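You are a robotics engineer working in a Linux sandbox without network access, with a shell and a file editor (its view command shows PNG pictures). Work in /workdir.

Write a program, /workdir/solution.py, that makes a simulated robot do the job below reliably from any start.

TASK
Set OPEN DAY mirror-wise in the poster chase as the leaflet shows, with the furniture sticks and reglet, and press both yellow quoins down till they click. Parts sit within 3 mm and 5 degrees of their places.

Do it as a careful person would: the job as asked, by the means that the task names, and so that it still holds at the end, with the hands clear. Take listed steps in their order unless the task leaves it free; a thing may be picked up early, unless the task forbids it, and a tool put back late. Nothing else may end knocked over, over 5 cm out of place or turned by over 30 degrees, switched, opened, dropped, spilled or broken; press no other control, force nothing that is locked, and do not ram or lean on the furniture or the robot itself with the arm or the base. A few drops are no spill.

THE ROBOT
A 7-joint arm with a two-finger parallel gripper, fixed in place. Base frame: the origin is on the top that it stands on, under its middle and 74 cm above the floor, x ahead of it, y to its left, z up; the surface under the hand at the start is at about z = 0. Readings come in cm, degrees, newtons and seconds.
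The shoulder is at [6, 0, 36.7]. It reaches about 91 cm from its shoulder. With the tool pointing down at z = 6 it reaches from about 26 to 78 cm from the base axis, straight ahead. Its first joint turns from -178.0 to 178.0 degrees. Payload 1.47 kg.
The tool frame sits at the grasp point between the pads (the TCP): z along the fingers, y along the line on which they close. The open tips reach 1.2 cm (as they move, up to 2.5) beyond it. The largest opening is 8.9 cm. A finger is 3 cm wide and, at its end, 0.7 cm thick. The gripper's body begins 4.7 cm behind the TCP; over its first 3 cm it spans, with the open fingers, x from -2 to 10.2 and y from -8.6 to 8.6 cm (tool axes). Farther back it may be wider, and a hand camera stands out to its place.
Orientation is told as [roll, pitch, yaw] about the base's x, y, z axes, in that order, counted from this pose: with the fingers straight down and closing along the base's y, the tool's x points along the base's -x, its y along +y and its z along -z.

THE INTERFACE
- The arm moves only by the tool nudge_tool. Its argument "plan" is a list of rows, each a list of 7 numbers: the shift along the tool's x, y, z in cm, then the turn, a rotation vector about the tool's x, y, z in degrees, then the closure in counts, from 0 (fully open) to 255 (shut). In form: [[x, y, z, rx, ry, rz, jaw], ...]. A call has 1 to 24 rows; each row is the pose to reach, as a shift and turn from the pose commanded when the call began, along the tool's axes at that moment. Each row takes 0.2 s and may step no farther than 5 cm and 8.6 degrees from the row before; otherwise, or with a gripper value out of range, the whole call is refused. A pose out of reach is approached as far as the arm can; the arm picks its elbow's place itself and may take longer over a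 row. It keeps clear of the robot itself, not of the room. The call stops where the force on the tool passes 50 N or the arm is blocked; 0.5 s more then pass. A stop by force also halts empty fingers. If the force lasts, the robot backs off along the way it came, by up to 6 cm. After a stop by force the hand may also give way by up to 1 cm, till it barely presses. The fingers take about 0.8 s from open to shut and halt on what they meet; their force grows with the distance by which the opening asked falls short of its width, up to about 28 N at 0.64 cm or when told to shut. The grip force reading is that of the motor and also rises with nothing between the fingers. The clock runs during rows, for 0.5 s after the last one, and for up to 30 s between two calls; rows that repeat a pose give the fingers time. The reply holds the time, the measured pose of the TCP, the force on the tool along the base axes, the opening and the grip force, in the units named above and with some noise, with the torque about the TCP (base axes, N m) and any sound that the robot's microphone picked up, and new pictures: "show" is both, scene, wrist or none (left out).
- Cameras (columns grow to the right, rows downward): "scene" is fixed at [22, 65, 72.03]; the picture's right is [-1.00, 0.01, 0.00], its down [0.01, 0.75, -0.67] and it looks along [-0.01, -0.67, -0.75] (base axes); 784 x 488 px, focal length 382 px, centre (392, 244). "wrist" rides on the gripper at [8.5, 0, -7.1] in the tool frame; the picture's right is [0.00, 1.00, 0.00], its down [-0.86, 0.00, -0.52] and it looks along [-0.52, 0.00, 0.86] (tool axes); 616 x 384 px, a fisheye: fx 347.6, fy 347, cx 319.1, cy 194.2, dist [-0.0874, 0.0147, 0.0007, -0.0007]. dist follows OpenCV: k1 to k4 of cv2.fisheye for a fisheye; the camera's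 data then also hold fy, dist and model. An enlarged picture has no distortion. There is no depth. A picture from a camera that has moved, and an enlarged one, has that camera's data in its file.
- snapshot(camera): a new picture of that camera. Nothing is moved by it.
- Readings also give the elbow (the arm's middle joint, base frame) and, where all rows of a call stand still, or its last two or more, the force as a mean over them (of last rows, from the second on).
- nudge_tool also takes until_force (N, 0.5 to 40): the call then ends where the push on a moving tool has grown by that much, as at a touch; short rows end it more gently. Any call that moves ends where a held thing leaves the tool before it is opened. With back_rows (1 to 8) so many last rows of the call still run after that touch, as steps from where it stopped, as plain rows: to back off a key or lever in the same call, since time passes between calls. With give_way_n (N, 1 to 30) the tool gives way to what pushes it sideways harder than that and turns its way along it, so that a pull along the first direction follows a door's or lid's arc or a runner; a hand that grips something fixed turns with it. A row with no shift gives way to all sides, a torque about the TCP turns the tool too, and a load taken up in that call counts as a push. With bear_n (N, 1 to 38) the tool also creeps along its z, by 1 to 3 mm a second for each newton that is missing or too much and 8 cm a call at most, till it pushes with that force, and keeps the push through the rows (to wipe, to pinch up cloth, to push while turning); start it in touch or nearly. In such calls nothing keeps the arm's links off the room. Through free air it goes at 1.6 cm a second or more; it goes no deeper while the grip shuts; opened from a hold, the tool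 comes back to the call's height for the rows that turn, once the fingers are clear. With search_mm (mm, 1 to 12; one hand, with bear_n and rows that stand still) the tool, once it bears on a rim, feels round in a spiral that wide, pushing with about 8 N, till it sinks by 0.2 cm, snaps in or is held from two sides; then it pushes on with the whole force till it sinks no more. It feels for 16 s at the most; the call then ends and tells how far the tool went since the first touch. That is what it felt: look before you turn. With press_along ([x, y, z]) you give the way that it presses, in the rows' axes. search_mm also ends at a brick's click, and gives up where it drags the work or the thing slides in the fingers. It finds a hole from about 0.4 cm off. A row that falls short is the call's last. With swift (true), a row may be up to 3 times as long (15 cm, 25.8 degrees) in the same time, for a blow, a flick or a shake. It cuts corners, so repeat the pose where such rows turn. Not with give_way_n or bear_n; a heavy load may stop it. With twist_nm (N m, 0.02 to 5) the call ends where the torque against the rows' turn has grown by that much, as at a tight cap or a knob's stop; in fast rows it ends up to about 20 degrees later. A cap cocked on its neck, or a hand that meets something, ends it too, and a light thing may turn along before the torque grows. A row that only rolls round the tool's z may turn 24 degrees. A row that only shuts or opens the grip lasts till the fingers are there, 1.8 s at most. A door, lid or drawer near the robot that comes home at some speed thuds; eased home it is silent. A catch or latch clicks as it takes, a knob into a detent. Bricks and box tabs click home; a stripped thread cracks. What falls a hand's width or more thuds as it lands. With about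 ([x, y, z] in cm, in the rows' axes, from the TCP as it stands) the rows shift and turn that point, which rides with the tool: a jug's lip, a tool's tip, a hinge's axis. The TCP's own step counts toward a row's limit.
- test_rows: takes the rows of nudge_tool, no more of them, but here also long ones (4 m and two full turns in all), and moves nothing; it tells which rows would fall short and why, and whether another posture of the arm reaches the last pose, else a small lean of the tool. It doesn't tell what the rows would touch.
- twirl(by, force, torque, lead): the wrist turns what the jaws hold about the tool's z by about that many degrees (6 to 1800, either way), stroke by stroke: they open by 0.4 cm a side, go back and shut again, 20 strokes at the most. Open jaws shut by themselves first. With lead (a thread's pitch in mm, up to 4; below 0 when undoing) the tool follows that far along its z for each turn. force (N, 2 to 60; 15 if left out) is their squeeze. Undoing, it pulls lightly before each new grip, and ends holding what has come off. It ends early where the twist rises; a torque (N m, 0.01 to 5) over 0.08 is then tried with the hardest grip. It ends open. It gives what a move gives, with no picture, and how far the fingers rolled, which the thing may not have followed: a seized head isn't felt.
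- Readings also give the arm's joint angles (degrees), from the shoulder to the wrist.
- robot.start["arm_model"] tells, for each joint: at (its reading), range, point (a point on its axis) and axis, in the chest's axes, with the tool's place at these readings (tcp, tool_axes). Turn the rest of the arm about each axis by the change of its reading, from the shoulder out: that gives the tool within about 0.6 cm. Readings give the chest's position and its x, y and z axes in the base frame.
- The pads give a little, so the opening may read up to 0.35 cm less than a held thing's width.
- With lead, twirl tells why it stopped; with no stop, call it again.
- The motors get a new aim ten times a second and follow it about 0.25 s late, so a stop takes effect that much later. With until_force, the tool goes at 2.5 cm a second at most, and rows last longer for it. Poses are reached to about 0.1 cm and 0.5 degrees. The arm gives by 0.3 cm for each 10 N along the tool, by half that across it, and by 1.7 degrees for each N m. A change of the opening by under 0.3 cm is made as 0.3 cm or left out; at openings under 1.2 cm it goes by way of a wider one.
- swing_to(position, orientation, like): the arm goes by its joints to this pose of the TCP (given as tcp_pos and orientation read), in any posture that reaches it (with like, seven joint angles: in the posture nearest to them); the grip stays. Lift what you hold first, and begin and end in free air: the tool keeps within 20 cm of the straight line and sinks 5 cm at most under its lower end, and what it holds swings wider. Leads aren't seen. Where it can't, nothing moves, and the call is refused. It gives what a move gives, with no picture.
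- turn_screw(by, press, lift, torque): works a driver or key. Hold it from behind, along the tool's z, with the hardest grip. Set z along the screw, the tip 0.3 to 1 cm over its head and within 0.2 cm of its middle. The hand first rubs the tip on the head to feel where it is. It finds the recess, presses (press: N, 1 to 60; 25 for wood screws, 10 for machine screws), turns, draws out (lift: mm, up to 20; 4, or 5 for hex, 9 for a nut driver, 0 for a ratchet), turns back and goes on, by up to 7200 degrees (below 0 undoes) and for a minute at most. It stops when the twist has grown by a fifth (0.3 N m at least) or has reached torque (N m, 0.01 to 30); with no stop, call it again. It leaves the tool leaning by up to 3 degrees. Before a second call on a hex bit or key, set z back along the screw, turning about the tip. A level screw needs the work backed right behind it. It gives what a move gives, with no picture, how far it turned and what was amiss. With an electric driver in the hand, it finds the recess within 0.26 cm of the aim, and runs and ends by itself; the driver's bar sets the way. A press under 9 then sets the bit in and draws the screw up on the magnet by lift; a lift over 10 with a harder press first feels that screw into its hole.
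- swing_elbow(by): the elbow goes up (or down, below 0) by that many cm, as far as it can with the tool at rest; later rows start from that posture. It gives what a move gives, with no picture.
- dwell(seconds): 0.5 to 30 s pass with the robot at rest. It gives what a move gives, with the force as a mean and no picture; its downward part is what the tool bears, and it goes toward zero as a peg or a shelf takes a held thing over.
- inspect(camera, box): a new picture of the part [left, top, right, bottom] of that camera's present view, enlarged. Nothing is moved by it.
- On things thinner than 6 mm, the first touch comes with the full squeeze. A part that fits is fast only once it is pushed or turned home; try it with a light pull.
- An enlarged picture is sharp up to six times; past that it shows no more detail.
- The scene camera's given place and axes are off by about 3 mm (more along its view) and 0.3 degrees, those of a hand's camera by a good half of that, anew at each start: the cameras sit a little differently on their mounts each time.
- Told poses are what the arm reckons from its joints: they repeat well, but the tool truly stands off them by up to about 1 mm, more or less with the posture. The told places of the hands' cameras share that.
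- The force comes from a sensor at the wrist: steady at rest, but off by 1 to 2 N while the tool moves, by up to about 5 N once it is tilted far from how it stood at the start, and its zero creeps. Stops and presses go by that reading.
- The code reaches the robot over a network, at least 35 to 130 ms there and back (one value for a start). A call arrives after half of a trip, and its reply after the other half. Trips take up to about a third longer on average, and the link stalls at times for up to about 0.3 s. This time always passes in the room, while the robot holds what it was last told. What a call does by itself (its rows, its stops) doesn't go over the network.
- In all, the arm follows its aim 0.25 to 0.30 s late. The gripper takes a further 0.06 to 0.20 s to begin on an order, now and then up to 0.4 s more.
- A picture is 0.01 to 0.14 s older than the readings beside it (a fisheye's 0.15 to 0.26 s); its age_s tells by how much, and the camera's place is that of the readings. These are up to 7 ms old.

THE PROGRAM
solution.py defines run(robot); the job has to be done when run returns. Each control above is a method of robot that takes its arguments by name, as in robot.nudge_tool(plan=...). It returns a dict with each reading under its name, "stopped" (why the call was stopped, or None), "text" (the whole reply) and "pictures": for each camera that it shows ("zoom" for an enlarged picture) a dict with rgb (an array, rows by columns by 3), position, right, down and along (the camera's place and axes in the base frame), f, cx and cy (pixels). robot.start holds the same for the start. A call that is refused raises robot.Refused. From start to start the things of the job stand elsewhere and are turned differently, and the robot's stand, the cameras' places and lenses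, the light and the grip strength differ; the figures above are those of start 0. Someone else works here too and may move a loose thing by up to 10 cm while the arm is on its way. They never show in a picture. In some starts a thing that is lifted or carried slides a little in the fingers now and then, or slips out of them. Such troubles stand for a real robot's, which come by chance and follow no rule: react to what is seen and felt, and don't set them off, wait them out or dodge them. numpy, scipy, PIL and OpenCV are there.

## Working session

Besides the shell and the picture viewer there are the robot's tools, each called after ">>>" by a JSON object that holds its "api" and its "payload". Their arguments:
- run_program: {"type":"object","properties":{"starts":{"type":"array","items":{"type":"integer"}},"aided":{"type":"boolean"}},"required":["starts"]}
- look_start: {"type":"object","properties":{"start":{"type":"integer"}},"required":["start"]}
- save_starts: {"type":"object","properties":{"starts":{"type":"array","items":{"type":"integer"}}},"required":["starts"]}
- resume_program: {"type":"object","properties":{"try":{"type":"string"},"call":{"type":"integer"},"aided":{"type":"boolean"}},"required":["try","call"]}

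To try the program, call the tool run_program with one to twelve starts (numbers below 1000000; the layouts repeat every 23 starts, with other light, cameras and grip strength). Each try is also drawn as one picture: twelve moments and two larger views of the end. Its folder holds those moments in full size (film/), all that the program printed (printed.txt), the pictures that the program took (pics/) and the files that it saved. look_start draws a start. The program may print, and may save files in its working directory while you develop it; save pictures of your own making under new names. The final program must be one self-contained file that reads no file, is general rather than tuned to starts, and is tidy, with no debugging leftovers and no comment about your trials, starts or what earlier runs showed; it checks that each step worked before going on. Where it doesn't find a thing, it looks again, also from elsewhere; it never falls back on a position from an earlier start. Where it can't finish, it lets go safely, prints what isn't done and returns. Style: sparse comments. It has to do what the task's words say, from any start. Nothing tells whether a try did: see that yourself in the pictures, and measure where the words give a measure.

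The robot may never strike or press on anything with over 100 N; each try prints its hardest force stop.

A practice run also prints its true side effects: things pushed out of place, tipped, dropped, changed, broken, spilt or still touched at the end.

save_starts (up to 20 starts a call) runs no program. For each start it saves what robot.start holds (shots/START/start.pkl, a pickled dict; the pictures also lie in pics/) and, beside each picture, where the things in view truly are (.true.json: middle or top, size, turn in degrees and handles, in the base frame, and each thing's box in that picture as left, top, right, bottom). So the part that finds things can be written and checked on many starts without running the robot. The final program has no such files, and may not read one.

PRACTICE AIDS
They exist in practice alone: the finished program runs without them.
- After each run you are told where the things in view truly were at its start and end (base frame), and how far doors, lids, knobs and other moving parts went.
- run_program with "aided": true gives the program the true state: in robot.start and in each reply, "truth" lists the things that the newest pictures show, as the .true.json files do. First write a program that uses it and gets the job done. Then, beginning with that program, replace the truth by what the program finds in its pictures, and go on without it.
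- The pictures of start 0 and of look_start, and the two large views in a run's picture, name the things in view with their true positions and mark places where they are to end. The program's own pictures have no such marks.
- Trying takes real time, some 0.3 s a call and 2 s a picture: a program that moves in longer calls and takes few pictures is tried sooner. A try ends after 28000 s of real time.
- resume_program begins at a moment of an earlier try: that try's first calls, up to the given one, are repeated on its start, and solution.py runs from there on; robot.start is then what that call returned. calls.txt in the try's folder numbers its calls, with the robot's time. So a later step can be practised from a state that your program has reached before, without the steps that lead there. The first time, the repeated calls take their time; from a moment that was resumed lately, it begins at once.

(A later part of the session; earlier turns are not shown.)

```bash
cd /workdir && cat src/5_job.py
```

```text
CARRY = 4.5
PATIENCE = 36


class Compositor:
    def __init__(self, robot):
        self.arm = Arm(robot)
        self.bench = self.held = self.grasp = self.stubborn = None
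        self.calibrated = self.disturbed = False
        self.tolerance = 0.24

    def held_box(self):
        return Box(inv(self.grasp), self.held.shape.size / 2) if self.held else None

    def travel(self, goal):
        refused = []
        for _ in range(4):
            way = Router(self.arm, self.bench.obstacles(), self.held_box()).route(goal, refused)
            stuck = next((pose for pose in way if not self.arm.swing(pose)), None)
            if stuck is None:
                return
            if stuck is goal:
                return self.arm.follow(goal)
            refused.append(stuck)
        raise Trouble('the arm finds no way')

    def vantages(self, target, distance, unlike=None):
        """Hand poses from which the camera sees target, from another side than the view unlike, the handiest first."""
        arm, links = self.arm, self.arm.links
        points, wanted, options = self.bench.obstacles(), np.r_[ring(target, 3), ring(target, 7)], []
        eye = apply(inv(arm.lens.hand), arm.lens.eye)
        sight = apply(turn('y', -22), [0, 0, distance])
        for away, lean in itertools.product(range(-135, 136, 45), (10, -15, -33, 30, 45)):
            hand = shift(*target[:2], 1) @ pointing(links.azimuth(target) + away, lean) @ shift(*-(eye + sight))
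            joints = links.inverse(hand)
            if joints is not None and clearance(points, hand, WIDE, self.held_box(), links.spheres(joints)) > 1.5:
                hidden = np.any([box.hides(apply(hand, eye), wanted) for box in self.bench.fixtures], 0)
                change = norm(untwist(inv(arm.aim) @ hand)[3:])
                sameness = max(0, 11 - norm(apply(hand, eye) - unlike.eye)) if unlike else 0
                options.append((6 * hidden.mean() + strain(joints) + change / 150 + abs(lean - 15) / 60 + sameness, hand))
        return [hand for _, hand in sorted(options, key=lambda option: option[0])]

    def look_at(self, target, radius, distance, unlike=None):
        for hand in self.vantages(target, distance, unlike)[:4]:
            try:
                self.travel(hand)
            except Trouble:
                continue
            self.arm.grip(WIDE)
            return self.arm.zoom(ring(target, radius))
        raise Trouble('a place on the table cannot be seen')

    def panorama(self, height):
        """Wide pictures of the whole table, taken from above everything on it."""
        arm = self.arm

        def station(azimuth, radius, lean):
            return shift(*arm.links.shoulder[:2]) @ turn('z', azimuth) @ shift(radius, 0, height) @ pointing(0, lean)

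        azimuth = arm.links.azimuth(arm.aim[:, 3])
        if self.bench:
            self.travel(station(azimuth, 38, 8))
        else:
            arm.move(raised(arm.aim, height + 2 - arm.aim[2, 3]))
            if not any(arm.swing(station(azimuth, radius, 8)) for radius in (38, 46, 30)):
                arm.move(station(azimuth, 38, 8))
        arm.grip(WIDE)
        side, views = -1 if azimuth < 0 else 1, []
        for goal, radius, lean in [(a, 36, 8) for a in (70, 35, 0, -35, -70)] + [(a, 44, 45) for a in (-54, -18, 18, 54)]:
            arc = np.linspace(azimuth, side * goal, 2 + int(abs(side * goal - azimuth) / 20))[1:]
            if not arm.swing(station(arc[-1], radius, lean)):
                arm.move(*[station(a, radius, lean) for a in arc])
            views.append(arm.snapshot())
            azimuth = side * goal
        return views

    def survey(self, height=40.0):
        views = self.panorama(height)
        brightness = balance_colours(self.arm.camera, views)
        leaflet = find_leaflet(views)
        fixtures = ROBOT_STAND + ([] if leaflet is None else leaflet_boxes(leaflet))
        table = TableMap(views, brightness, fixtures)
        fits = [fit(views, chase_outline, pose, reaches=(1.2, 0.6, 0.3), screens=fixtures + chase_walls(pose))
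                for pose in chase_guesses(views, Grid((0, -75), (90, 75), RIM, 0.3), fixtures)]
        if not fits:
            raise Trouble('the chase is not in sight')
        chase = max(fits, key=lambda result: result[1])[0]
        known = fixtures + [Box(chase, np.array([*OUTER, RIM]))]
        spots = patches(table.grid, table.warm & ~table.near(known[1:], 0.5))
        earlier, self.bench = self.bench, Bench(table, fixtures + table.strangers(known), chase)
        if self.calibrated:
            self.bench.chase, self.bench.placed, self.bench.last_seen = earlier.chase, earlier.placed, earlier.last_seen
            self.bench.loose = earlier.loose
        else:
            self.measure_chase()
        self.explore(spots)

    def over_chase(self, height, turned=0.0):
        middle = self.bench.chase[:2, 3]
        return shift(*middle, height) @ pointing(self.arm.links.azimuth(middle) + turned)

    def view_chase(self, height, turned=0.0):
        self.travel(self.over_chase(height, turned))
        self.arm.grip(WIDE)
        return self.arm.zoom(Box(self.bench.chase, np.array([*OUTER, RIM])).grown(1.0).skin(4.0))

    def measure_chase(self):
        """Feels the chase's floor for the true level, then calibrates the camera on the chase."""
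        arm, bench = self.arm, self.bench
        touch = self.over_chase(FLOOR + tip_reach(0))
        self.travel(raised(touch, 4))
        arm.grip(0)
        arm.feel(raised(touch, 0.8))
        felt = arm.feel(raised(touch, -0.7), 3.0, 0.08)
        level = arm.pose[2, 3] - touch[2, 3]
        arm.move(raised(touch, 4))
        if felt and abs(level) < 0.6:
            arm.set_level(level)
        views = [self.view_chase(height, turned) for height, turned in ((14, -115), (14, 0), (14, 115), (28, 0))]
        bench.chase, share = calibrate(arm.camera, views, raised(bench.chase, -bench.chase[2, 3]))
        self.calibrated = share > 0.35
        if not self.calibrated:
            arm.camera.mount = np.eye(4)
            raise Trouble('the chase is not where it seemed to be')

    def find_chase(self, turned=0.0):
        """Looks at the chase, and for it if it has been moved; returns the picture."""
        bench, view = self.bench, self.view_chase(15, turned)
        if bench.track_chase(view):
            return view
        self.travel(self.over_chase(32, turned))
        wide = self.arm.snapshot()
        poses = chase_guesses([wide], Grid.around(bench.chase[:3, 3], 32, RIM, 0.3), bench.fixtures)
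        if any(bench.track_chase(wide, guess=pose) for pose in poses):
            view = self.view_chase(15, turned)
            if bench.track_chase(view, guess=bench.chase):
                return view
        raise Trouble('the chase is not to be seen')

    def explore(self, spots):
        """Looks closely at each spot that no known part explains."""
        bench, eye = self.bench, self.arm.aim[:3, 3]
        while True:
            spots = [spot for spot in spots if all(part.box().distance(spot) > 0.3 for part in bench.parts())
                     and all(box.distance(spot) > 1 for box in bench.fixtures)]
            if not spots:
                return
            spots.sort(key=lambda spot: norm(spot - eye))
            eye = spots.pop(0)
            with suppress(Trouble):
                self.look_round(eye)

    def look_round(self, place):
        self.bench.observe(self.look_at(place, 16, 36), place, 17)

    def study(self, shape, spot, radius):
        """Looks for one part near a spot, however it may lie."""
        first = self.look_at(spot, shape.radius + radius, 26)
        views = first, self.look_at(spot, shape.radius + radius, 26, first)
        score, part = self.bench.locate(views, shape, spot, radius)
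        if score > SURE:
            self.bench.loose.append(part)
            self.bench.unknown = [spot for spot in self.bench.unknown if part.box().distance(spot) > 1.5]

    def search(self, shape):
        """The looks in which a lost part may turn up, the likeliest first."""
        if shape in self.bench.last_seen:
            place = self.bench.last_seen[shape]
            yield functools.partial(self.study, shape, place, 9)
            for spot in [place, *sorted(ring(place, 9)[::3], key=norm)]:
                yield functools.partial(self.look_round, spot)
        for _ in range(2):
            for spot in sorted(self.bench.unknown, key=lambda spot: norm(spot - self.arm.aim[:3, 3]))[:5]:
                yield functools.partial(self.study, shape, spot, 4 + shape.radius / 2)
            yield self.survey

    def find(self, shape):
        looks = self.search(shape)
        while not self.bench.candidates(shape):
            look = next(looks, None)
            if look is None:
                raise Trouble(f'no loose {shape.name} is to be seen')
            with suppress(Trouble):
                look()
        return self.bench.candidates(shape)

    def sight(self, part):
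        """Measures a loose part from where the hand is, if enough of it shows from there."""
        bench, place = self.bench, part.pose[:3, 3]
        view = self.arm.zoom(np.r_[ring(place, part.shape.radius + 2.5), part.box().corners()])
        if bench.shown(view, part) < 0.45:
            return
        if bench.lies_flat(part):
            seen = bench.identify(view, place, 1.5, bench.kin(part.shape), part)
        else:
            score, shape, pose = judge(view, part.shape, part.pose, bench.screens(place, part),
                                       spread=(0.3, 0.3, 0.1, 2, 2, 3))
            seen = Part(shape, bench.settled(shape, pose)) if score > 0.55 else None
        if seen and seen.twin and seen.twin.shape is part.shape:
            seen = seen.twin
        if not seen or seen.shape is not part.shape:
            bench.forget(part)
            bench.loose += [seen] if seen else []
            raise Trouble(f'the {part.shape.name} is not where it was')
        part.pose = min((seen.pose @ alike for alike in part.shape.alike), key=lambda pose: norm(pose - part.pose))
        part.twin = seen.twin

    def reach_for(self, part, slot):
        """Brings the open fingers just over the part, planning anew after each look at it."""
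        arm, transfer = self.arm, Planner(self.arm, self.bench, part, slot).plan()
        for _ in range(4):
            self.travel(hover_over(transfer.pick))
            arm.grip(max(transfer.opening, 5.5))
            for close in (False, True):
                self.sight(part)
                earlier, transfer = transfer, Planner(arm, self.bench, part, slot).revise(transfer)
                if norm(untwist(inv(earlier.pick) @ transfer.pick) / (2, 2, 2, 10, 10, 10)) > 1:
                    break
                arm.jaw = jaw_counts(transfer.opening if close else max(transfer.opening, 5.5))
                arm.move(raised(transfer.pick, 3.0))
            else:
                return transfer
        raise Trouble(f'the {part.shape.name} does not stay in one place')

    def pick(self, part, slot):
        arm, transfer = self.arm, self.reach_for(part, slot)
        self.bench.forget(part)
        blocked = arm.feel(transfer.pick, 6.0, 0.4) > 0.25
        if not blocked:
            arm.grip(0)
        if blocked or not -0.55 < arm.opening - transfer.width < 0.8:
            arm.grip(transfer.opening)
            arm.move(raised(transfer.pick, 3.5), hover_over(transfer.pick))
            raise Trouble(f'the fingers did not get hold of the {part.shape.name}')
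        self.held, self.grasp = part, transfer.grasp
        arm.move(raised(transfer.pick, max(1.5, CARRY - part.box().corners()[:, 2].min())), step=1.5)
        return transfer

    def release(self, opening):
        part = self.held
        part.pose = self.bench.flattened(part.shape, self.arm.aim @ inv(self.grasp))
        part.twin = self.held = None
        self.bench.loose.append(part)
        self.arm.grip(opening)
        top = part.box().corners()[:, 2].max()
        self.arm.move(raised(self.arm.aim, max(4.0, top + 4.5 - self.arm.aim[2, 3])), step=1.5)

    def put_down(self, target, width, leeway=0.7):
        arm, hand = self.arm, target @ self.grasp
        self.travel(raised(hand, CARRY))
        left = arm.feel(raised(hand, 0.7), 5.0, 0.35)
        left += 0.7 if left else arm.feel(raised(hand, 0.03), 4.0, 0.15)
        if left > leeway:
            arm.move(raised(hand, CARRY))
            self.bench.unknown.append(target[:3, 3])
            raise Trouble(f'the {self.held.shape.name} met something on its way down')
        self.release(width + 1.1)

    def check_grasp(self):
        """Measures how the held part sits between the fingers."""
        arm, shape = self.arm, self.held.shape
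        pose = arm.pose @ inv(self.grasp)
        view = arm.zoom(Box(pose, shape.size / 2 + 0.8).skin(1.0))
        top = inv(self.grasp)[2, 3] - shape.size[2] / 2
        shade = [] if shape.glyph else [Box.between((-1.3, -0.8, top - 0.01), (1.3, 0.8, top), arm.pose)]
        score, _, pose = judge(view, shape, pose, shade, 0.25, spread=(0.3, 0.1, 0.15, 0.1, 0.3, 0.3), axes=arm.pose)
        slides = [arm.pose @ shift(x, 0, z + 2) @ turn('y', pitch) @ shift(z=-2) @ inv(self.grasp) for x, z, pitch in
                  ((0, 0, 0), (0.7, 0, 0), (-0.7, 0, 0), (0, 0.5, 0), (0, 0, 8), (0, 0, -8))]
        slid = max((judge(view, shape, start, shade, 0.25, spread=(0.5, 0.1, 0.3, 0.1, 5, 0.3), axes=arm.pose) for start in slides),
                   key=lambda result: result[0])
        if slid[0] > score + 0.06:
            score, _, pose = slid
        if score < 0.6:
            raise Trouble(f'the {shape.name} does not sit in the fingers as it should')
        self.grasp = inv(pose) @ arm.pose

    def insert(self, slot):
        """Lowers the held part into the chase a little short of its place, against its left neighbour."""
        arm, bench, shape = self.arm, self.bench, slot.shape
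        snug = slot.narrow and shape.size[0] > 15
        aside = 0.0 if shape.kind == 'quoin' else 0.4
        height = 1.38 if slot.narrow else 0.25 if shape.kind == 'quoin' else 0.1

        def hand(x, y, z, pitch=-3.0 * snug):
            return slot.pose(bench.chase) @ shift(x, y, z) @ turn('y', pitch) @ self.grasp

        self.travel(hand(aside, -slot.gap, CARRY - FLOOR))
        held = Box(arm.pose @ inv(self.grasp), shape.size / 2 + 0.3)
        if not bench.track_chase(arm.snapshot(), [held]):
            raise Trouble('the chase is not where it was')
        self.check_grasp()
        arm.move(hand(aside, -slot.gap, 3.0))
        left = arm.feel(hand(aside, -slot.gap, height), 5.0, 0.25)
        if left > (1.0 if shape.kind == 'quoin' else 0.15 if slot.narrow else 0.5):
            arm.move(hand(aside, -slot.gap, CARRY - FLOOR))
            raise Trouble(f'the {slot.title} met something on its way down')
        if shape.kind != 'quoin':
            height += left + 0.08 * (left > 0)
            x = -0.08 + arm.feel(hand(-0.08, -slot.gap, height), 3.5, 0.08)
            if snug:
                arm.feel(hand(x + 0.07, -slot.gap, height, 0.0), 4.0, 0.1)
            if slot.narrow:
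                arm.feel(hand(x + 0.07, -0.08, height, 0.0), 3.5, 0.1)
        self.release(shape.size[1] + 0.45)

    def inspect(self, part, slot):
        """Measures a part in the chase from above; returns its offset from its place, in the slot's axes."""
        arm, place, radius = self.arm, part.pose[:3, 3], part.shape.radius
        self.travel(shift(*place[:2], 9 + radius) @ pointing(heading_of(arm.aim)) @ shift(radius - 7))
        arm.grip(WIDE)
        pose = self.bench.measure(arm.zoom(ring(place, radius + 1.0)), part)
        if pose is None:
            self.bench.forget(part)
            raise Trouble(f'the {slot.title} is not where it was put')
        part.pose = pose
        if not slot.nearly_holds(self.bench.chase, part):
            raise Trouble(f'the {slot.title} is not near its place')
        return slot.offset(self.bench.chase, pose)

    def handiest(self, pose):
        """Of the two hand poses that put the fingers in the same place, the easier one."""
        def cost(hand):
            joints = self.arm.links.inverse(hand)
            if joints is None:
                return np.inf
            return strain(joints) + abs(joints[6] - self.arm.joints[6]) / 60

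        return min((pose, pose @ turn('z', 180)), key=cost)

    def push(self, part, slot, sideways):
        """Pushes a part home with the fingers, along the slot's y or sideways to the left; False if they have no room."""
        arm, shape = self.arm, part.shape
        x, y, _, _, _, yaw = slot.offset(self.bench.chase, part.pose)
        length, width, height = shape.size
        slant = abs(np.sin(np.radians(yaw)))
        if sideways:
            beside = 0.0 if shape.kind == 'letter' else -0.45 if slot.narrow else -0.9
            opening, heading, tips = 0.0, 90, 1.55 if shape.kind == 'letter' else 0.95
            end = np.array([length / 2 + FINGER - 0.1, beside])
            start = end + (max(x, 0) + 0.45 + 1.5 * slant, 0)
        elif slot.narrow:
            # One finger goes between the stick and the wall, the other outside the chase.
            opening, heading, tips = 4.2, 0, 1.0
            wall = width / 2 + (1.4 if slot.yaw else 1.5)
            end = np.array([0, -width / 2 - opening / 2 - FINGER + 0.12])
            start = np.array([0, (y - width / 2 - wall) / 2 - opening / 2 - FINGER / 2])
        elif shape.kind == 'letter':
            opening, heading, tips = 0.0, 0, 1.7
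            end = np.array([max(0.0, 1.75 - length / 2), -width / 2 - FINGER + 0.1])
            start = end + (0, y - 0.4 - 1.5 * slant)
        else:
            opening, heading, tips = 6.0, 90, 0.22
            end = np.array([0, -width / 2 - FINGER_HALF_WIDTH + 0.12])
            start = end + (0, y - 0.5 - 4 * slant)
        frame = slot.pose(self.bench.chase) @ shift(z=tips - height / 2 + tip_reach(opening))
        begin = self.handiest(frame @ shift(*start) @ pointing(heading))
        finish = frame @ shift(*end - start) @ inv(frame) @ begin
        self.travel(raised(begin, 4.0 - tips))
        arm.grip(opening)
        blocked = arm.feel(begin, 5.0, 0.3) > 0.3
        if not blocked:
            arm.feel(finish, 6.0, 0.15)
            arm.move(shift(*0.35 * unit((begin - finish)[:3, 3])) @ arm.pose)
            part.pose = slot.pose(self.bench.chase) @ (shift(0, y) if sideways else shift(x, 0))
        arm.move(raised(arm.aim, 4))
        return not blocked

    def hemmed_in(self, slot):
        return any(later in self.bench.placed for later in FORME[FORME.index(slot) + 1:])

    def push_home(self, part, slot):
        """Pushes till the part is seen at home; what is left after a push each way is the camera's error."""
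        slack = {False: 0.1, True: 0.12}
        for _ in range(6):
            x, y, _, _, _, yaw = self.inspect(part, slot)
            sideways = bool(y > -slack[False] and abs(yaw) < 2.5)
            if sideways and (x < slack[True] or slot.yaw):
                return
            slack[sideways] += 0.08
            if not self.push(part, slot, sideways):
                if self.hemmed_in(slot):
                    return
                break
        raise Trouble(f'the {slot.title} does not go home')

    def press(self, part, slot):
        """Presses a quoin down, harder each time, till it clicks."""
        arm = self.arm
        self.inspect(part, slot)
        seat = self.handiest(slot.pose(self.bench.chase) @ shift(z=part.shape.top + tip_reach(0)) @ pointing(0))
        arm.grip(0)
        self.travel(raised(seat, 2.6))
        level = arm.feel(seat, 4.0, 0.25) < 1.1
        for force in (16, 25, 33, 40):
            if level and not arm.clicked:
                arm.feel(raised(seat, -2.0), force, 0.1)
        arm.move(raised(seat, 4))
        if not arm.clicked:
            raise Trouble(f'the {slot.title} has not clicked')

    def misplaced(self, tolerance):
        """The slots whose parts look out of place from two sides, with the pose seen, if any."""
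        bench, suspects = self.bench, dict.fromkeys(self.bench.placed)
        for turned in (-45, 60):
            view = self.find_chase(turned) if suspects else None
            for slot in list(suspects):
                pose = suspects[slot] = bench.measure(view, bench.placed[slot])
                if pose is None:
                    shaded = not slot.shape.glyph and self.hemmed_in(slot)
                    fine = shaded or bench.shown(view, bench.placed[slot]) < 0.5
                else:
                    x, y, _, _, _, yaw = slot.offset(bench.chase, pose)
                    fine = np.hypot(x, y) < tolerance and abs(yaw) < 4
                if fine:
                    del suspects[slot]
        return suspects

    def review(self):
        """Takes up again what has shifted in the forme since it was placed."""
        bench, suspects = self.bench, self.misplaced(self.tolerance)
        self.disturbed = False
        self.tolerance = self.tolerance + 0.05 if suspects else 0.24
        for slot, pose in suspects.items():
            part = bench.placed.pop(slot)
            bench.forget(part)
            if pose is not None:
                bench.loose.append(Part(part.shape, pose))

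    def transfer(self, part, slot=None):
        transfer = self.pick(part, slot)
        if transfer.target is None:
            self.grasp, self.arm.clicked = inv(transfer.alike) @ self.grasp, False
            self.insert(slot)
        else:
            self.put_down(transfer.target, transfer.width)

    def open_slots(self):
        return [slot for slot in FORME if not self.bench or slot not in self.bench.placed]

    def advance(self):
        """Does the next thing that the forme needs."""
        bench, stubborn, self.stubborn = self.bench, self.stubborn, None
        for slot, part in itertools.product(self.open_slots()[::-1], bench.loose):
            if part is not stubborn and slot.nearly_holds(bench.chase, part):
                self.stubborn = part
                (self.press if part.shape.kind == 'quoin' else self.push_home)(part, slot)
                part.pose, bench.placed[slot] = slot.pose(bench.chase), part
                bench.loose.remove(part)
                self.disturbed = self.open_slots() == FORME[-2:]
                return
        slot = self.open_slots()[0]
        for part in bench.loose:
            if part.shape is not slot.shape and bench.in_chase(part.pose[:3, 3], 2.0):
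                return self.transfer(part)
        self.transfer(min(self.find(slot.shape), key=lambda part: apart(part.pose, bench.chase) + 50 * bool(part.twin)), slot)

    def free_hand(self):
        """Sets down whatever is still in the fingers."""
        arm, part = self.arm, self.held
        arm.settle()
        if part is None:
            return
        part.pose = arm.pose @ inv(self.grasp)
        if arm.opening < 0.25:
            self.held = None
            self.bench.forget(part)
            return
        target = Planner(arm, self.bench, part).destination(self.grasp, arm.opening + 0.1, part.pose)
        if target is None:
            raise Trouble('there is no free place on the table')
        self.put_down(target, arm.opening + 0.1, CARRY)

    def recover(self):
        """Frees the hand and looks at the place where something went wrong."""
        place, part = self.arm.pose[:3, 3], self.held
        self.free_hand()
        if self.bench.in_chase(place, 8.0):
            self.disturbed = len(self.open_slots()) > 1
            with suppress(Trouble):
                self.find_chase()
        if part and part not in self.bench.loose:
            self.study(part.shape, place, 9)
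        self.look_round(place)

    def work(self):
        steps, amiss = collections.Counter(), False
        while self.open_slots() and max(steps.values(), default=0) < PATIENCE:
            steps[self.open_slots()[0]] += 1
            step = self.survey if not self.calibrated else self.recover if amiss or self.held else \
                self.review if self.disturbed else self.advance
            try:
                step()
                amiss = False
            except Trouble as trouble:
                print(f'{trouble}; looking again')
                amiss = step != self.recover

    def finish(self):
        """Lets go, moves the hand clear and tells what is not done."""
        arm, undone = self.arm, self.open_slots()
        with suppress(Trouble):
            self.free_hand()
        with suppress(Trouble):
            if self.held:
                arm.feel(raised(arm.aim, -arm.aim[2, 3]))
                self.release(arm.opening + 1.0)
        if self.calibrated:
            try:
                undone += self.misplaced(0.33)
            except Trouble as trouble:
                print(f'the forme could not be checked: {trouble}')
        with suppress(Trouble):
            arm.move(raised(arm.aim, max(0.0, 24 - arm.aim[2, 3])))
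        print('not done: ' + ', '.join(slot.title for slot in undone) if undone else 'OPEN DAY is set and locked')


def run(robot):
    compositor = Compositor(robot)
    try:
        compositor.work()
    finally:
        compositor.finish()
```

```bash
cd /workdir && cat dev.py lq.sh lg.sh build.sh; ./lq.sh 019_start43 30 110
```

```text
# ---------------- dev hooks
import pickle, time, traceback, functools
np.set_printoptions(suppress=True, precision=2, linewidth=200)
_LOG = open('log.txt', 'w'); _T0 = time.time(); _S = {'clock': 0, 'n': 0, 'depth': 0, 'views': [], 'troubles': 0}
_MAXT = 6
def log(*a): print('%6.0f/%4.0f #%d' % (_S['clock'], time.time() - _T0, _S['n']), '  ' * _S['depth'], *a, file=_LOG, flush=True)
def _d(x):
    if isinstance(x, np.ndarray) and x.shape == (4, 4):
        if x[2, 2] < -0.2:
            hd = heading_of(x); r = inv(pointing(hd))[:3, :3] @ x[:3, :3]
            return f'H({x[0,3]:.2f},{x[1,3]:.2f},{x[2,3]:.2f} h{hd:.1f} l{np.degrees(np.arctan2(r[0,2],r[0,0])):.1f} r{np.degrees(np.arcsin(x[2,1])):.1f})'
        return f'P({x[0,3]:.2f},{x[1,3]:.2f},{x[2,3]:.2f} y{bearing(x[:,0]):.1f} t{tilt(x):.1f})'
    if isinstance(x, Part): return x.shape.name + _d(x.pose)
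    if isinstance(x, Shape): return x.name
    if isinstance(x, Slot): return x.title
    if isinstance(x, Transfer): return f'T[{_d(x.pick)} o{x.opening:.1f} -> {_d(x.target)} c{x.cost:.1f}]'
    if isinstance(x, View): return 'view%s' % getattr(x, 'no', '')
    if isinstance(x, (float, np.floating)): return '%.2f' % x
    if isinstance(x, (list, tuple)): return '[' + ' '.join(map(_d, x[:3])) + (' ..%d' % len(x) if len(x) > 3 else '') + ']'
    if isinstance(x, dict): return _d(list(x.items()))
    if isinstance(x, Box) or callable(x): return '.'
    return str(x)[:90]
def _wrap(cls, name, pre=True, args=slice(None)):
    f = getattr(cls, name) if cls else globals()[name]
    @functools.wraps(f)
    def g(*a, **k):
        head = name + ' ' + ' '.join(map(_d, (a[1:] if cls else a)[args]))
        if pre: log(head)
        _S['depth'] += 1
        try: r = f(*a, **k)
        except Trouble as e:
            if not hasattr(e, 'seen'):
                e.seen = 1; log('!! TROUBLE', e)
            if name in ('advance', 'recover', 'review'):
                _S['troubles'] += 1; _dump(a[0], 'trouble%d.pkl' % _S['n'])
                if _S['troubles'] > _MAXT: raise SystemError('too many troubles')
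            raise
        finally: _S['depth'] -= 1
        if name in ('advance', 'recover', 'review'):
            _dump(a[0], 'state%d.pkl' % _S['n']); _S['troubles'] *= len(a[0].bench.placed) <= _S.get('most', 0); _S['most'] = max(_S.get('most', 0), len(a[0].bench.placed))
        if r is not None or not pre: log(name if pre else head, '=>', _d(r))
        return r
    if cls: setattr(cls, name, g)
    else: globals()[name] = g
def _dump(c, fn):
    b = c.bench
    if b: pickle.dump(dict(chase=b.chase, fixtures=[(x.pose, x.half) for x in b.fixtures], loose=[(p.shape.name, p.pose) for p in b.loose], placed=[(p.shape.name, p.pose) for p in b.placed.values()], slots=[FORME.index(q) for q in b.placed], unknown=b.unknown, inland=b.table.inland, aim=c.arm.aim, joints=c.arm.reply['joint angles'], opening=c.arm.opening, mount=c.arm.camera.mount, gains=c.arm.camera.gains, jaw=c.arm.jaw, level=c.arm.camera.level, ndone=len(b.placed), links=c.arm.links.__dict__, lens=(dict(c.arm.lens.picture, rgb=c.arm.lens.picture['rgb'][..., :0]), c.arm.lens.hand)), open(fn, 'wb'))
for _n in [n for n in vars(Compositor) if not n.startswith('_') and n not in ('held_box', 'search', 'over_chase', 'vantages', 'open_slots', 'handiest', 'work', 'travel', 'find')]: _wrap(Compositor, _n)
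_wrap(Bench, 'observe'); _wrap(Bench, 'locate'); _wrap(Bench, 'measure', False); _wrap(None, 'recognise', False, slice(0, 2)); _wrap(None, 'calibrate', False, slice(0, 0))
_fit = fit
def fit(views, edges_from, pose, *a, **k):
    r = _fit(views, edges_from, pose, *a, **k)
    if edges_from is chase_outline: log('fit', untwist(inv(pose) @ r[0]), '%.2f' % r[1])
    return r
_judge = judge; _J = []
def judge(view, shape, pose, *a, **k):
    r = _judge(view, shape, pose, *a, **k)
    if 'axes' in k:
        _J.append((r[0], r[2], pose))
        if len(_J) == 7:
            b = max(_J[1:], key=lambda t: t[0]); log('inhand', _d(view), *['%.2f %s' % (t[0], untwist(inv(_J[0][2]) @ t[1])) for t in (_J[0], b)]); _J.clear()
    return r
_vi = View.__init__
def _vinit(s, picture, camera, hand, opening):
    _vi(s, picture, camera, hand, opening); s.no = len(_S['views'])
    d = dict(picture); d['rgb'] = cv2.imencode('.jpg', d['rgb'], [1, 97, cv2.IMWRITE_JPEG_SAMPLING_FACTOR, cv2.IMWRITE_JPEG_SAMPLING_FACTOR_444])[1]
    _S['views'].append(dict(d, hand=hand, opening=opening, mount=camera.mount, gains=camera.gains, level=camera.level))
View.__init__ = _vinit
_KEYS = {'text', 'elbow', 'wrist_force', 'clock', 'gripper_width', 'grip_force', 'joint angles', 'chest axes', 'arm_model', 'orientation', 'chest position', 'stopped', 'ft_torque', 'mean force', 'tcp_pos', 'pictures'}
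class _Spy:
    def __init__(s, r): s.r = r; s.start = r.start; s.Refused = r.Refused
    def __getattr__(s, n):
        def f(**k):
            _S['n'] += 1
            try: r = getattr(s.r, n)(**k)
            except s.Refused as e: log('REFUSED', n, e); raise
            _S['clock'] = r.get('clock', _S['clock'])
            if n == 'test_rows':
                if r.get('would fall short'): log('test_rows', r['text'][:300].replace('\n', ' '))
            elif 'tcp_pos' in r:
                a, b, c = r['orientation']
                extra = {q: v for q, v in r.items() if q not in _KEYS and not q.startswith('stopped') and not q.startswith('joints allow')}
                log('.', n[:5], len(k.get('plan', ())), k.get('until_force', ''), _d(shift(*r['tcp_pos']) @ turn('z', c) @ turn('y', b) @ turn('x', a) @ turn('y', 180)), 'w', r['gripper_width'], 'F', r['wrist_force'], [int(j) for j in r['joint angles']], (r['stopped'] or '').replace('the force on the tool changed by as much as was asked; the commanded pose now lies on the row\'s line, as far along as the tool got', 'F')[:200], extra or '')
            return r
        return f
_run = run; _ci = Compositor.__init__
def _cinit(s, robot): _ci(s, robot); _S['c'] = s
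Compositor.__init__ = _cinit
_RESUME = None
def _resume(robot):
    d = pickle.loads(_RESUME); c = Compositor.__new__(Compositor); _S['c'] = c
    a = Arm.__new__(Arm); a.robot = robot; a.clicked = False; a.camera = Camera(); a.camera.mount, a.camera.gains, a.camera.level = d['mount'], d['gains'], d['level']
    a.read(robot.dwell(seconds=0.5)); a.aim, a.jaw = d['aim'], d['jaw']
    a.links = Linkage.__new__(Linkage); a.links.__dict__ = d['links']; a.lens = View(dict(d['lens'][0], rgb=np.zeros(d['lens'][0]['rgb'].shape[:2] + (3,), np.uint8)), a.camera, d['lens'][1], WIDE)
    Arm.__new__ = lambda *x: a; Arm.__init__ = lambda *x: None; _ci(c, robot)
    t = TableMap.__new__(TableMap); t.grid = Grid((-30, -100), (110, 100), 1.0, 0.4); t.inland = d['inland']
    b = c.bench = Bench(t, [Box(*x) for x in d['fixtures']], d['chase'])
    b.loose = [Part(SHAPES[n], p) for n, p in d['loose']]; b.placed = {FORME[i]: Part(SHAPES[n], p) for i, (n, p) in zip(d.get('slots', range(13)), d['placed'])}; b.unknown = d['unknown']
    c.calibrated = True
    try: _experiment(c) if '_experiment' in globals() else c.work()
    finally: c.finish()
def run(robot):
    try: (_resume if _RESUME else _run)(_Spy(robot))
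    except SystemError as e: print(e)
    except BaseException: print(traceback.format_exc()[-700:])
    pickle.dump(_S['views'], open('views.pkl', 'wb')); _dump(_S['c'], 'bench.pkl')
    print('done %d/13, clock %.0f, real %.0f, calls %d' % (13 - len(_S['c'].open_slots()), _S['clock'], time.time() - _T0, _S['n']))
#!/bin/bash
# lq.sh RUN from to [width]: terse log
/workdir/lg.sh $1 $2 $3 400 | grep -v "=> T\[\|look_at\|reach_for\|observe\|view_chase\|=> view\| measure \|transfer\|free_hand\|check_grasp" | sed -E 's/\[-?[0-9]+, -?[0-9]+, [-0-9, ]+\]//; s/ r-?0\.[0-9]\)/)/; s/ t0\.0\)/)/g; s/ l-?0\.[0-9]\)/)/; s/ F \[-?[01]\.[0-9], -?[01]\.[0-9], -?[01]\.[0-9]\]//' | cut -c1-${4:-150}
#!/bin/bash
# lg.sh RUN from to [width]
awk -F'#' -v a=$2 -v b=$3 '{split($2,x," "); if (x[1]>=a && x[1]<=b) print}' $(ls -d /workdir/runs/$1* | head -1)/log.txt | sed -E 's/^ *[0-9]+\/ *[0-9]+ //; s/  +/ /g' | cut -c1-${4:-190}
#!/bin/bash
# build.sh [dev.py [state.pkl]]
cd /workdir; cat src/[0-9]_*.py $1 > solution.py
if [ -n "$2" ]; then python3 -c "
import base64,zlib,sys
print('import base64,zlib\n_RESUME = zlib.decompress(base64.b64decode(%r))' % base64.b64encode(zlib.compress(open('$2','rb').read())))" >> solution.py; fi
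python3 -m py_compile solution.py && wc -l solution.py
#31 . swing 0 H(47.45,8.65,14.03 h126.8) w 8.88  
#33 . swing 0 H(47.37,8.71,28.04 h11.8) w 8.88  
#34 calibrate => [P(47.32,8.54,-0.00 y175.3) 0.79]
#34 explore [[ 3.12 -32.28 1. ] [ -1.91 -31.58 1. ] [ 91.08 -28.91 1. ] ..18]
#34 look_round [53.08 23.18 1. ]
#35 . swing 0 H(53.23,23.46,27.47 h26.1 l9.8) w 8.88  
#36 recognise view14 [67.11 20.37 1. ] => [[0.86 A P(67.09,20.44,1.15 y-44.1)] [0.47 Y P(67.25,20.36,1.15 y135.8)] [0.45 E P(70.28,19.10,1.15 y-24.6)]
#36 recognise view14 [52.99 23.41 1. ] => [[0.86 short quoin P(52.99,23.39,0.65 y36.9 t90.0)] [0.77 short quoin P(53.00,23.37,0.65 y-143.3 t90.0)] [0.
#36 recognise view14 [52.99 23.41 1. ] => [[0.65 short quoin H(53.24,23.06,1.05 h36.5)] [0.45 long quoin H(53.89,23.54,1.05 h36.5 l0.0 r0.0)] [-0.05 E
#36 look_round [73.51 10.28 1. ]
#37 . swing 0 H(73.69,10.35,27.45 h8.6 l9.9) w 8.88  
#38 recognise view15 [71.43 -4.75 1. ] => [[0.88 D P(71.13,-5.73,1.15 y-32.2)] [0.61 D P(71.14,-5.76,1.15 y148.2)] [0.59 E P(71.70,-6.11,1.15 y-32.4)]
#38 recognise view15 [83.99 -5.04 1. ] => [[0.26 P P(85.04,-2.34,1.15 y15.0)] [0.25 B P(80.54,-1.74,1.15 y-172.5)] [0.23 B P(80.54,-1.89,1.15 y15.0)] 
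#38 recognise view15 [83.99 -5.04 1. ] => [[0.50 B P(84.03,-3.23,2.55 y22.6 t90.0)] [0.49 N P(83.54,-4.29,1.80 y112.5 t90.0)] [0.48 E P(84.26,-3.10,2.
#38 recognise view15 [63.23 0.8 1. ] => [[0.90 B P(62.91,0.74,1.15 y-176.3)] [0.65 B P(62.89,0.72,1.15 y3.7)] [0.65 P P(62.90,0.71,1.15 y-178.5)] ..6]
#38 recognise view15 [88.65 1.21 1. ] => [[0.86 E P(89.02,0.90,1.15 y-141.8)] [0.64 E P(89.68,1.40,1.15 y38.1)] [0.56 B P(89.19,0.99,1.15 y37.6)] ..6]
#38 recognise view15 [73.32 10.12 1. ] => [[0.91 N P(73.40,10.18,1.15 y46.9)] [0.42 E P(71.16,9.77,1.15 y-158.8)] [0.39 B P(72.45,10.29,1.15 y-162.9)]
#38 recognise view15 [79.49 18.34 1. ] => [[0.92 V P(79.53,18.25,1.15 y-178.5)] [0.49 Y P(79.32,18.24,1.15 y-178.2)] [0.48 P P(79.00,20.02,1.15 y91.7)
#38 recognise view15 [83.99 -5.04 1. ] => [[0.26 P P(85.04,-2.34,1.15 y15.0)] [0.25 B P(80.54,-1.74,1.15 y-172.5)] [0.23 B P(80.54,-1.89,1.15 y15.0)] 
#38 recognise view15 [83.99 -5.04 1. ] => [[0.50 B P(84.03,-3.23,2.55 y22.6 t90.0)] [0.49 N P(83.54,-4.29,1.80 y112.5 t90.0)] [0.48 E P(84.26,-3.10,2.
#38 look_round [84.9 -6.56 1. ]
#39 . swing 0 H(76.11,-5.66,26.01 h-4.8 l30.0) w 8.88  
#40 recognise view16 [84.85 -6.39 1. ] => [[0.91 O P(84.73,-6.39,1.15 y117.0)] [0.59 D P(84.83,-6.57,1.15 y-63.7)] [0.50 D P(84.73,-6.38,1.15 y116.0)]
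#40 look_round [57.5 -7.95 1. ]
#41 . swing 0 H(57.73,-7.84,27.47 h-9.0 l10.0) w 8.88  
#42 recognise view17 [ 49.28 -11.61 1. ] => [[0.88 Y P(49.40,-11.54,1.15 y-87.6)] [0.46 V P(49.37,-11.34,1.15 y-89.9)] [0.43 P P(46.11,-9.76,1.15 y95.
#42 recognise view17 [57.02 -7.93 1. ] => [[0.90 P P(57.14,-7.94,1.15 y129.3)] [0.51 E P(57.08,-7.89,1.15 y129.7)] [0.43 B P(55.87,-7.70,1.15 y-133.2)
#42 look_round [33.34 -6.6 1. ]
#43 . swing 0 H(44.41,-9.10,24.94 h-13.7 l-14.8) w 8.88  
#44 recognise view18 [22.89 -5.81 1. ] => [[0.98 long stick P(22.76,-5.89,0.80 y110.4)] [0.85 short stick P(22.40,-4.91,0.80 y110.3)] [0.48 E P(22.89,
#44 recognise view18 [33.04 -6.55 1. ] => [[0.90 long quoin P(32.93,-6.55,0.65 y-146.1 t90.0)] [0.87 long quoin P(32.98,-6.43,0.65 y34.2 t90.0)] [0.75
#44 recognise view18 [33.04 -6.55 1. ] => [[0.74 long quoin H(33.15,-6.55,1.05 h39.6)] [0.64 short quoin H(32.58,-6.97,1.05 h43.9 l0.0 r0.0)] [0.28 B 
#44 recognise view18 [30.48 8.01 1. ] => [[0.85 reglet P(27.78,12.39,0.80 y121.3)] [0.17 D P(34.08,4.41,1.15 y-127.5)] [0.15 D P(34.08,4.56,1.15 y52.5
#44 look_round [16.8 12.88 1. ]
#45 . swing 0 H(28.23,13.95,24.96 h5.1 l-14.8) w 8.88  
#46 recognise view19 [16.72 13.17 1. ] => [[0.93 short stick P(16.67,13.29,0.80 y62.0)] [0.76 long stick P(16.19,12.37,0.80 y62.0)] [0.47 E P(14.12,9.
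#46 recognise view19 [27.47 22.84 1. ] => [[0.96 long stick P(28.76,22.75,0.80 y176.3)] [0.90 short stick P(27.66,22.82,0.80 y176.3)] [0.41 E P(23.58,
#46 advance 
#46 pick short stickP(16.67,13.29,0.80 y62.0) head stick
#47 . swing 0 H(21.56,22.40,10.78 h62.1 l-29.9) w 8.88  
#48 . nudge 1 H(21.57,22.37,10.79 h62.0 l-29.8) w 5.48  
#48 sight short stickP(16.67,13.29,0.80 y62.0)
#49 recognise view20 [16.67 13.29 0.8 ] => [[0.90 short stick P(16.63,13.30,0.80 y62.2)] [0.79 long stick P(17.15,14.26,0.80 y62.3)]]
#50 . nudge 3 H(19.47,18.87,6.24 h62.2 l-30.1) w 5.48  
#50 sight short stickP(16.63,13.30,0.80 y62.2)
#51 recognise view21 [16.63 13.3 0.8 ] => [[0.90 short stick P(16.60,13.27,0.80 y62.1)] [0.81 long stick P(17.11,14.20,0.80 y62.1)]]
#52 . nudge 2 H(19.53,18.75,6.25 h62.2 l-30.1) w 3.35  
#53 . nudge 8 6.0 H(19.52,18.87,3.25 h62.2 l-30.1) w 3.35  
#54 . nudge 1 H(19.56,18.80,3.25 h62.2 l-30.1) w 1.59  
#55 . nudge 5 H(19.53,18.76,7.76 h62.2 l-30.1) w 1.59  
#55 put_down P(16.00,-28.00,0.80 y-100.3) 1.60
#56 . swing 0 H(30.30,9.73,9.24 h21.4 l-29.8) w 1.59  
#57 . swing 0 H(25.56,-3.71,19.18 h-20.2 l-27.8) w 1.68 F [12.1, -1.5, 1.4]  
#58 . swing 0 H(22.26,-15.07,38.09 h-60.0 l-29.8) w 1.64  
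#59 . swing 0 H(12.30,-24.44,18.73 h-100.4 l-29.9) w 1.64  
#60 . swing 0 H(14.28,-32.24,11.12 h-100.2 l-30.0) w 1.64  the force on the tool passed its limit at 205 N (the readings are from after the stop); the
#60 !! TROUBLE the force on the tool passed its limit at 205 N (the readings are from after the stop); the commanded pose is now the measured one
#60 recover 
#61 . dwell 0 H(14.29,-32.28,11.16 h-100.3 l-30.3) w 1.64  {'stops so far': '1, the hardest at 205 N'}
#61 put_down P(16.00,-28.00,0.80 y-100.3) 1.74 4.50
#62 . swing 0 H(14.52,-32.66,9.64 h-101.6 l-22.6) w 1.64 F [-2.0, 6.4, 13.2]  the force on the tool passed its limit at 72 N (the readings are from af
#62 !! TROUBLE the force on the tool passed its limit at 72 N (the readings are from after the stop); the commanded pose is now the measured one
#62 recover 
#63 . dwell 0 H(14.54,-32.64,9.64 h-101.6 l-22.6) w 1.64  {'stops so far': '2, the hardest at 205 N'}
#63 put_down P(16.00,-28.00,0.80 y-100.3) 1.74 4.50
#64 . swing 0 H(14.91,-34.21,9.43 h-101.9 l-19.5) w 1.64 F [-2.2, -7.8, 0.8]  the force on the tool passed its limit at 157 N (the readings are from a
#64 !! TROUBLE the force on the tool passed its limit at 157 N (the readings are from after the stop); the commanded pose is now the measured one
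#64 recover 
#65 . dwell 0 H(14.97,-33.93,9.36 h-101.7 l-20.5) w 1.59 F [0.0, -7.5, -3.3]  the force on the tool passed its limit at 126 N (the readings are from a
#65 put_down P(16.00,-28.00,0.80 y-100.3) 1.69 4.50
#66 . swing 0 H(14.99,-33.78,9.60 h-101.4 l-20.2) w 1.59 F [1.1, 11.1, 5.7]  the force on the tool passed its limit at 106 N (the readings are from af
#66 !! TROUBLE the force on the tool passed its limit at 106 N (the readings are from after the stop); the commanded pose is now the measured one
#66 recover 
#67 . dwell 0 H(15.03,-34.16,9.30 h-101.4 l-20.6) w 1.59  {'stops so far': '5, the hardest at 205 N'}
#67 put_down P(16.00,-28.00,0.80 y-100.3) 1.69 4.50
#68 . swing 0 H(15.06,-34.39,9.45 h-101.3 l-21.3) w 1.59 F [1.6, 15.2, 41.2]  {'stops so far': '5, the hardest at 205 N'}
#69 . nudge 11 5.0 H(15.02,-34.38,9.41 h-101.4 l-21.1) w 1.59  stopped in row 3: F {'stops so far': '5, the hardest at 205 N'}
#70 . nudge 3 H(15.02,-34.51,9.44 h-101.5 l-21.3) w 1.59 F [-0.2, 14.8, 41.9]  {'stops so far': '5, the hardest at 205 N'}
#70 !! TROUBLE the hand fell short
#70 recover 
#71 . dwell 0 H(15.02,-34.51,9.44 h-101.4 l-21.3) w 1.59 F [-0.5, 14.8, 42.0]  {'stops so far': '5, the hardest at 205 N'}
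#71 put_down P(16.00,-28.00,0.80 y-100.3) 1.69 4.50
#72 . swing 0 H(15.02,-34.51,9.44 h-101.3 l-21.3) w 1.59 F [-0.1, 15.0, 41.3]  {'stops so far': '5, the hardest at 205 N'}
#73 . nudge 11 5.0 H(15.04,-34.53,9.37 h-101.4 l-20.8) w 1.59 F [0.3, -2.3, -0.4]  stopped in row 3: the force on the tool passed its limit at 51 N (t
#74 . nudge 3 H(15.01,-34.61,9.46 h-101.6 l-21.3) w 1.59 F [-0.6, 14.6, 41.3]  {'stops so far': '6, the hardest at 205 N'}
#74 !! TROUBLE the hand fell short
#74 recover 
#75 . dwell 0 H(15.01,-34.61,9.46 h-101.6 l-21.3) w 1.59 F [-0.6, 14.4, 41.2]  {'stops so far': '6, the hardest at 205 N'}
#75 put_down P(16.00,-28.00,0.80 y-100.3) 1.69 4.50
#76 . swing 0 H(15.01,-34.61,9.46 h-101.5 l-21.3) w 1.59 F [-0.7, 14.4, 41.1]  {'stops so far': '6, the hardest at 205 N'}
#77 . nudge 11 5.0 H(15.02,-34.66,9.34 h-101.7 l-20.6) w 1.59  stopped in row 3: F {'stops so far': '6, the hardest at 205 N'}
#78 . nudge 3 H(14.96,-34.88,9.48 h-101.4 l-21.5) w 1.59 F [-0.4, 12.5, 39.7]  {'stops so far': '6, the hardest at 205 N'}
#78 !! TROUBLE the hand fell short
#78 finish 
#79 . dwell 0 H(14.96,-34.88,9.48 h-101.4 l-21.5) w 1.59 F [-0.5, 12.4, 39.7]  {'stops so far': '6, the hardest at 205 N'}
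#79 put_down P(16.00,-28.00,0.80 y-100.3) 1.69 4.50
#80 . swing 0 H(14.95,-34.89,9.44 h-101.4 l-21.3) w 1.59 F [-0.5, 13.4, 40.1]  {'stops so far': '6, the hardest at 205 N'}
#81 . nudge 11 5.0 H(14.93,-34.88,9.34 h-101.3 l-20.8) w 1.59 F [0.2, 3.9, 6.6]  stopped in row 3: F {'stops so far': '6, the hardest at 205 N'}
#82 . nudge 3 H(14.98,-34.97,9.46 h-101.5 l-21.4) w 1.59 F [-0.8, 11.4, 39.8]  {'stops so far': '6, the hardest at 205 N'}
#82 !! TROUBLE the hand fell short
#83 . nudge 16 5.0 H(14.99,-34.99,9.29 h-101.4 l-20.2) w 1.59  stopped in row 3: F {'stops so far': '6, the hardest at 205 N'}
#83 release 2.59
#84 . nudge 1 H(15.06,-34.99,9.29 h-101.5 l-20.4) w 2.6  {'stops so far': '6, the hardest at 205 N'}
#85 . nudge 4 H(14.96,-34.96,13.28 h-101.5 l-20.3) w 2.6  {'stops so far': '6, the hardest at 205 N'}
#85 misplaced 0.33
#85 misplaced => []
#86 . nudge 4 H(14.95,-34.89,24.08 h-101.5 l-20.3) w 2.6  {'stops so far': '6, the hardest at 205 N'}
```

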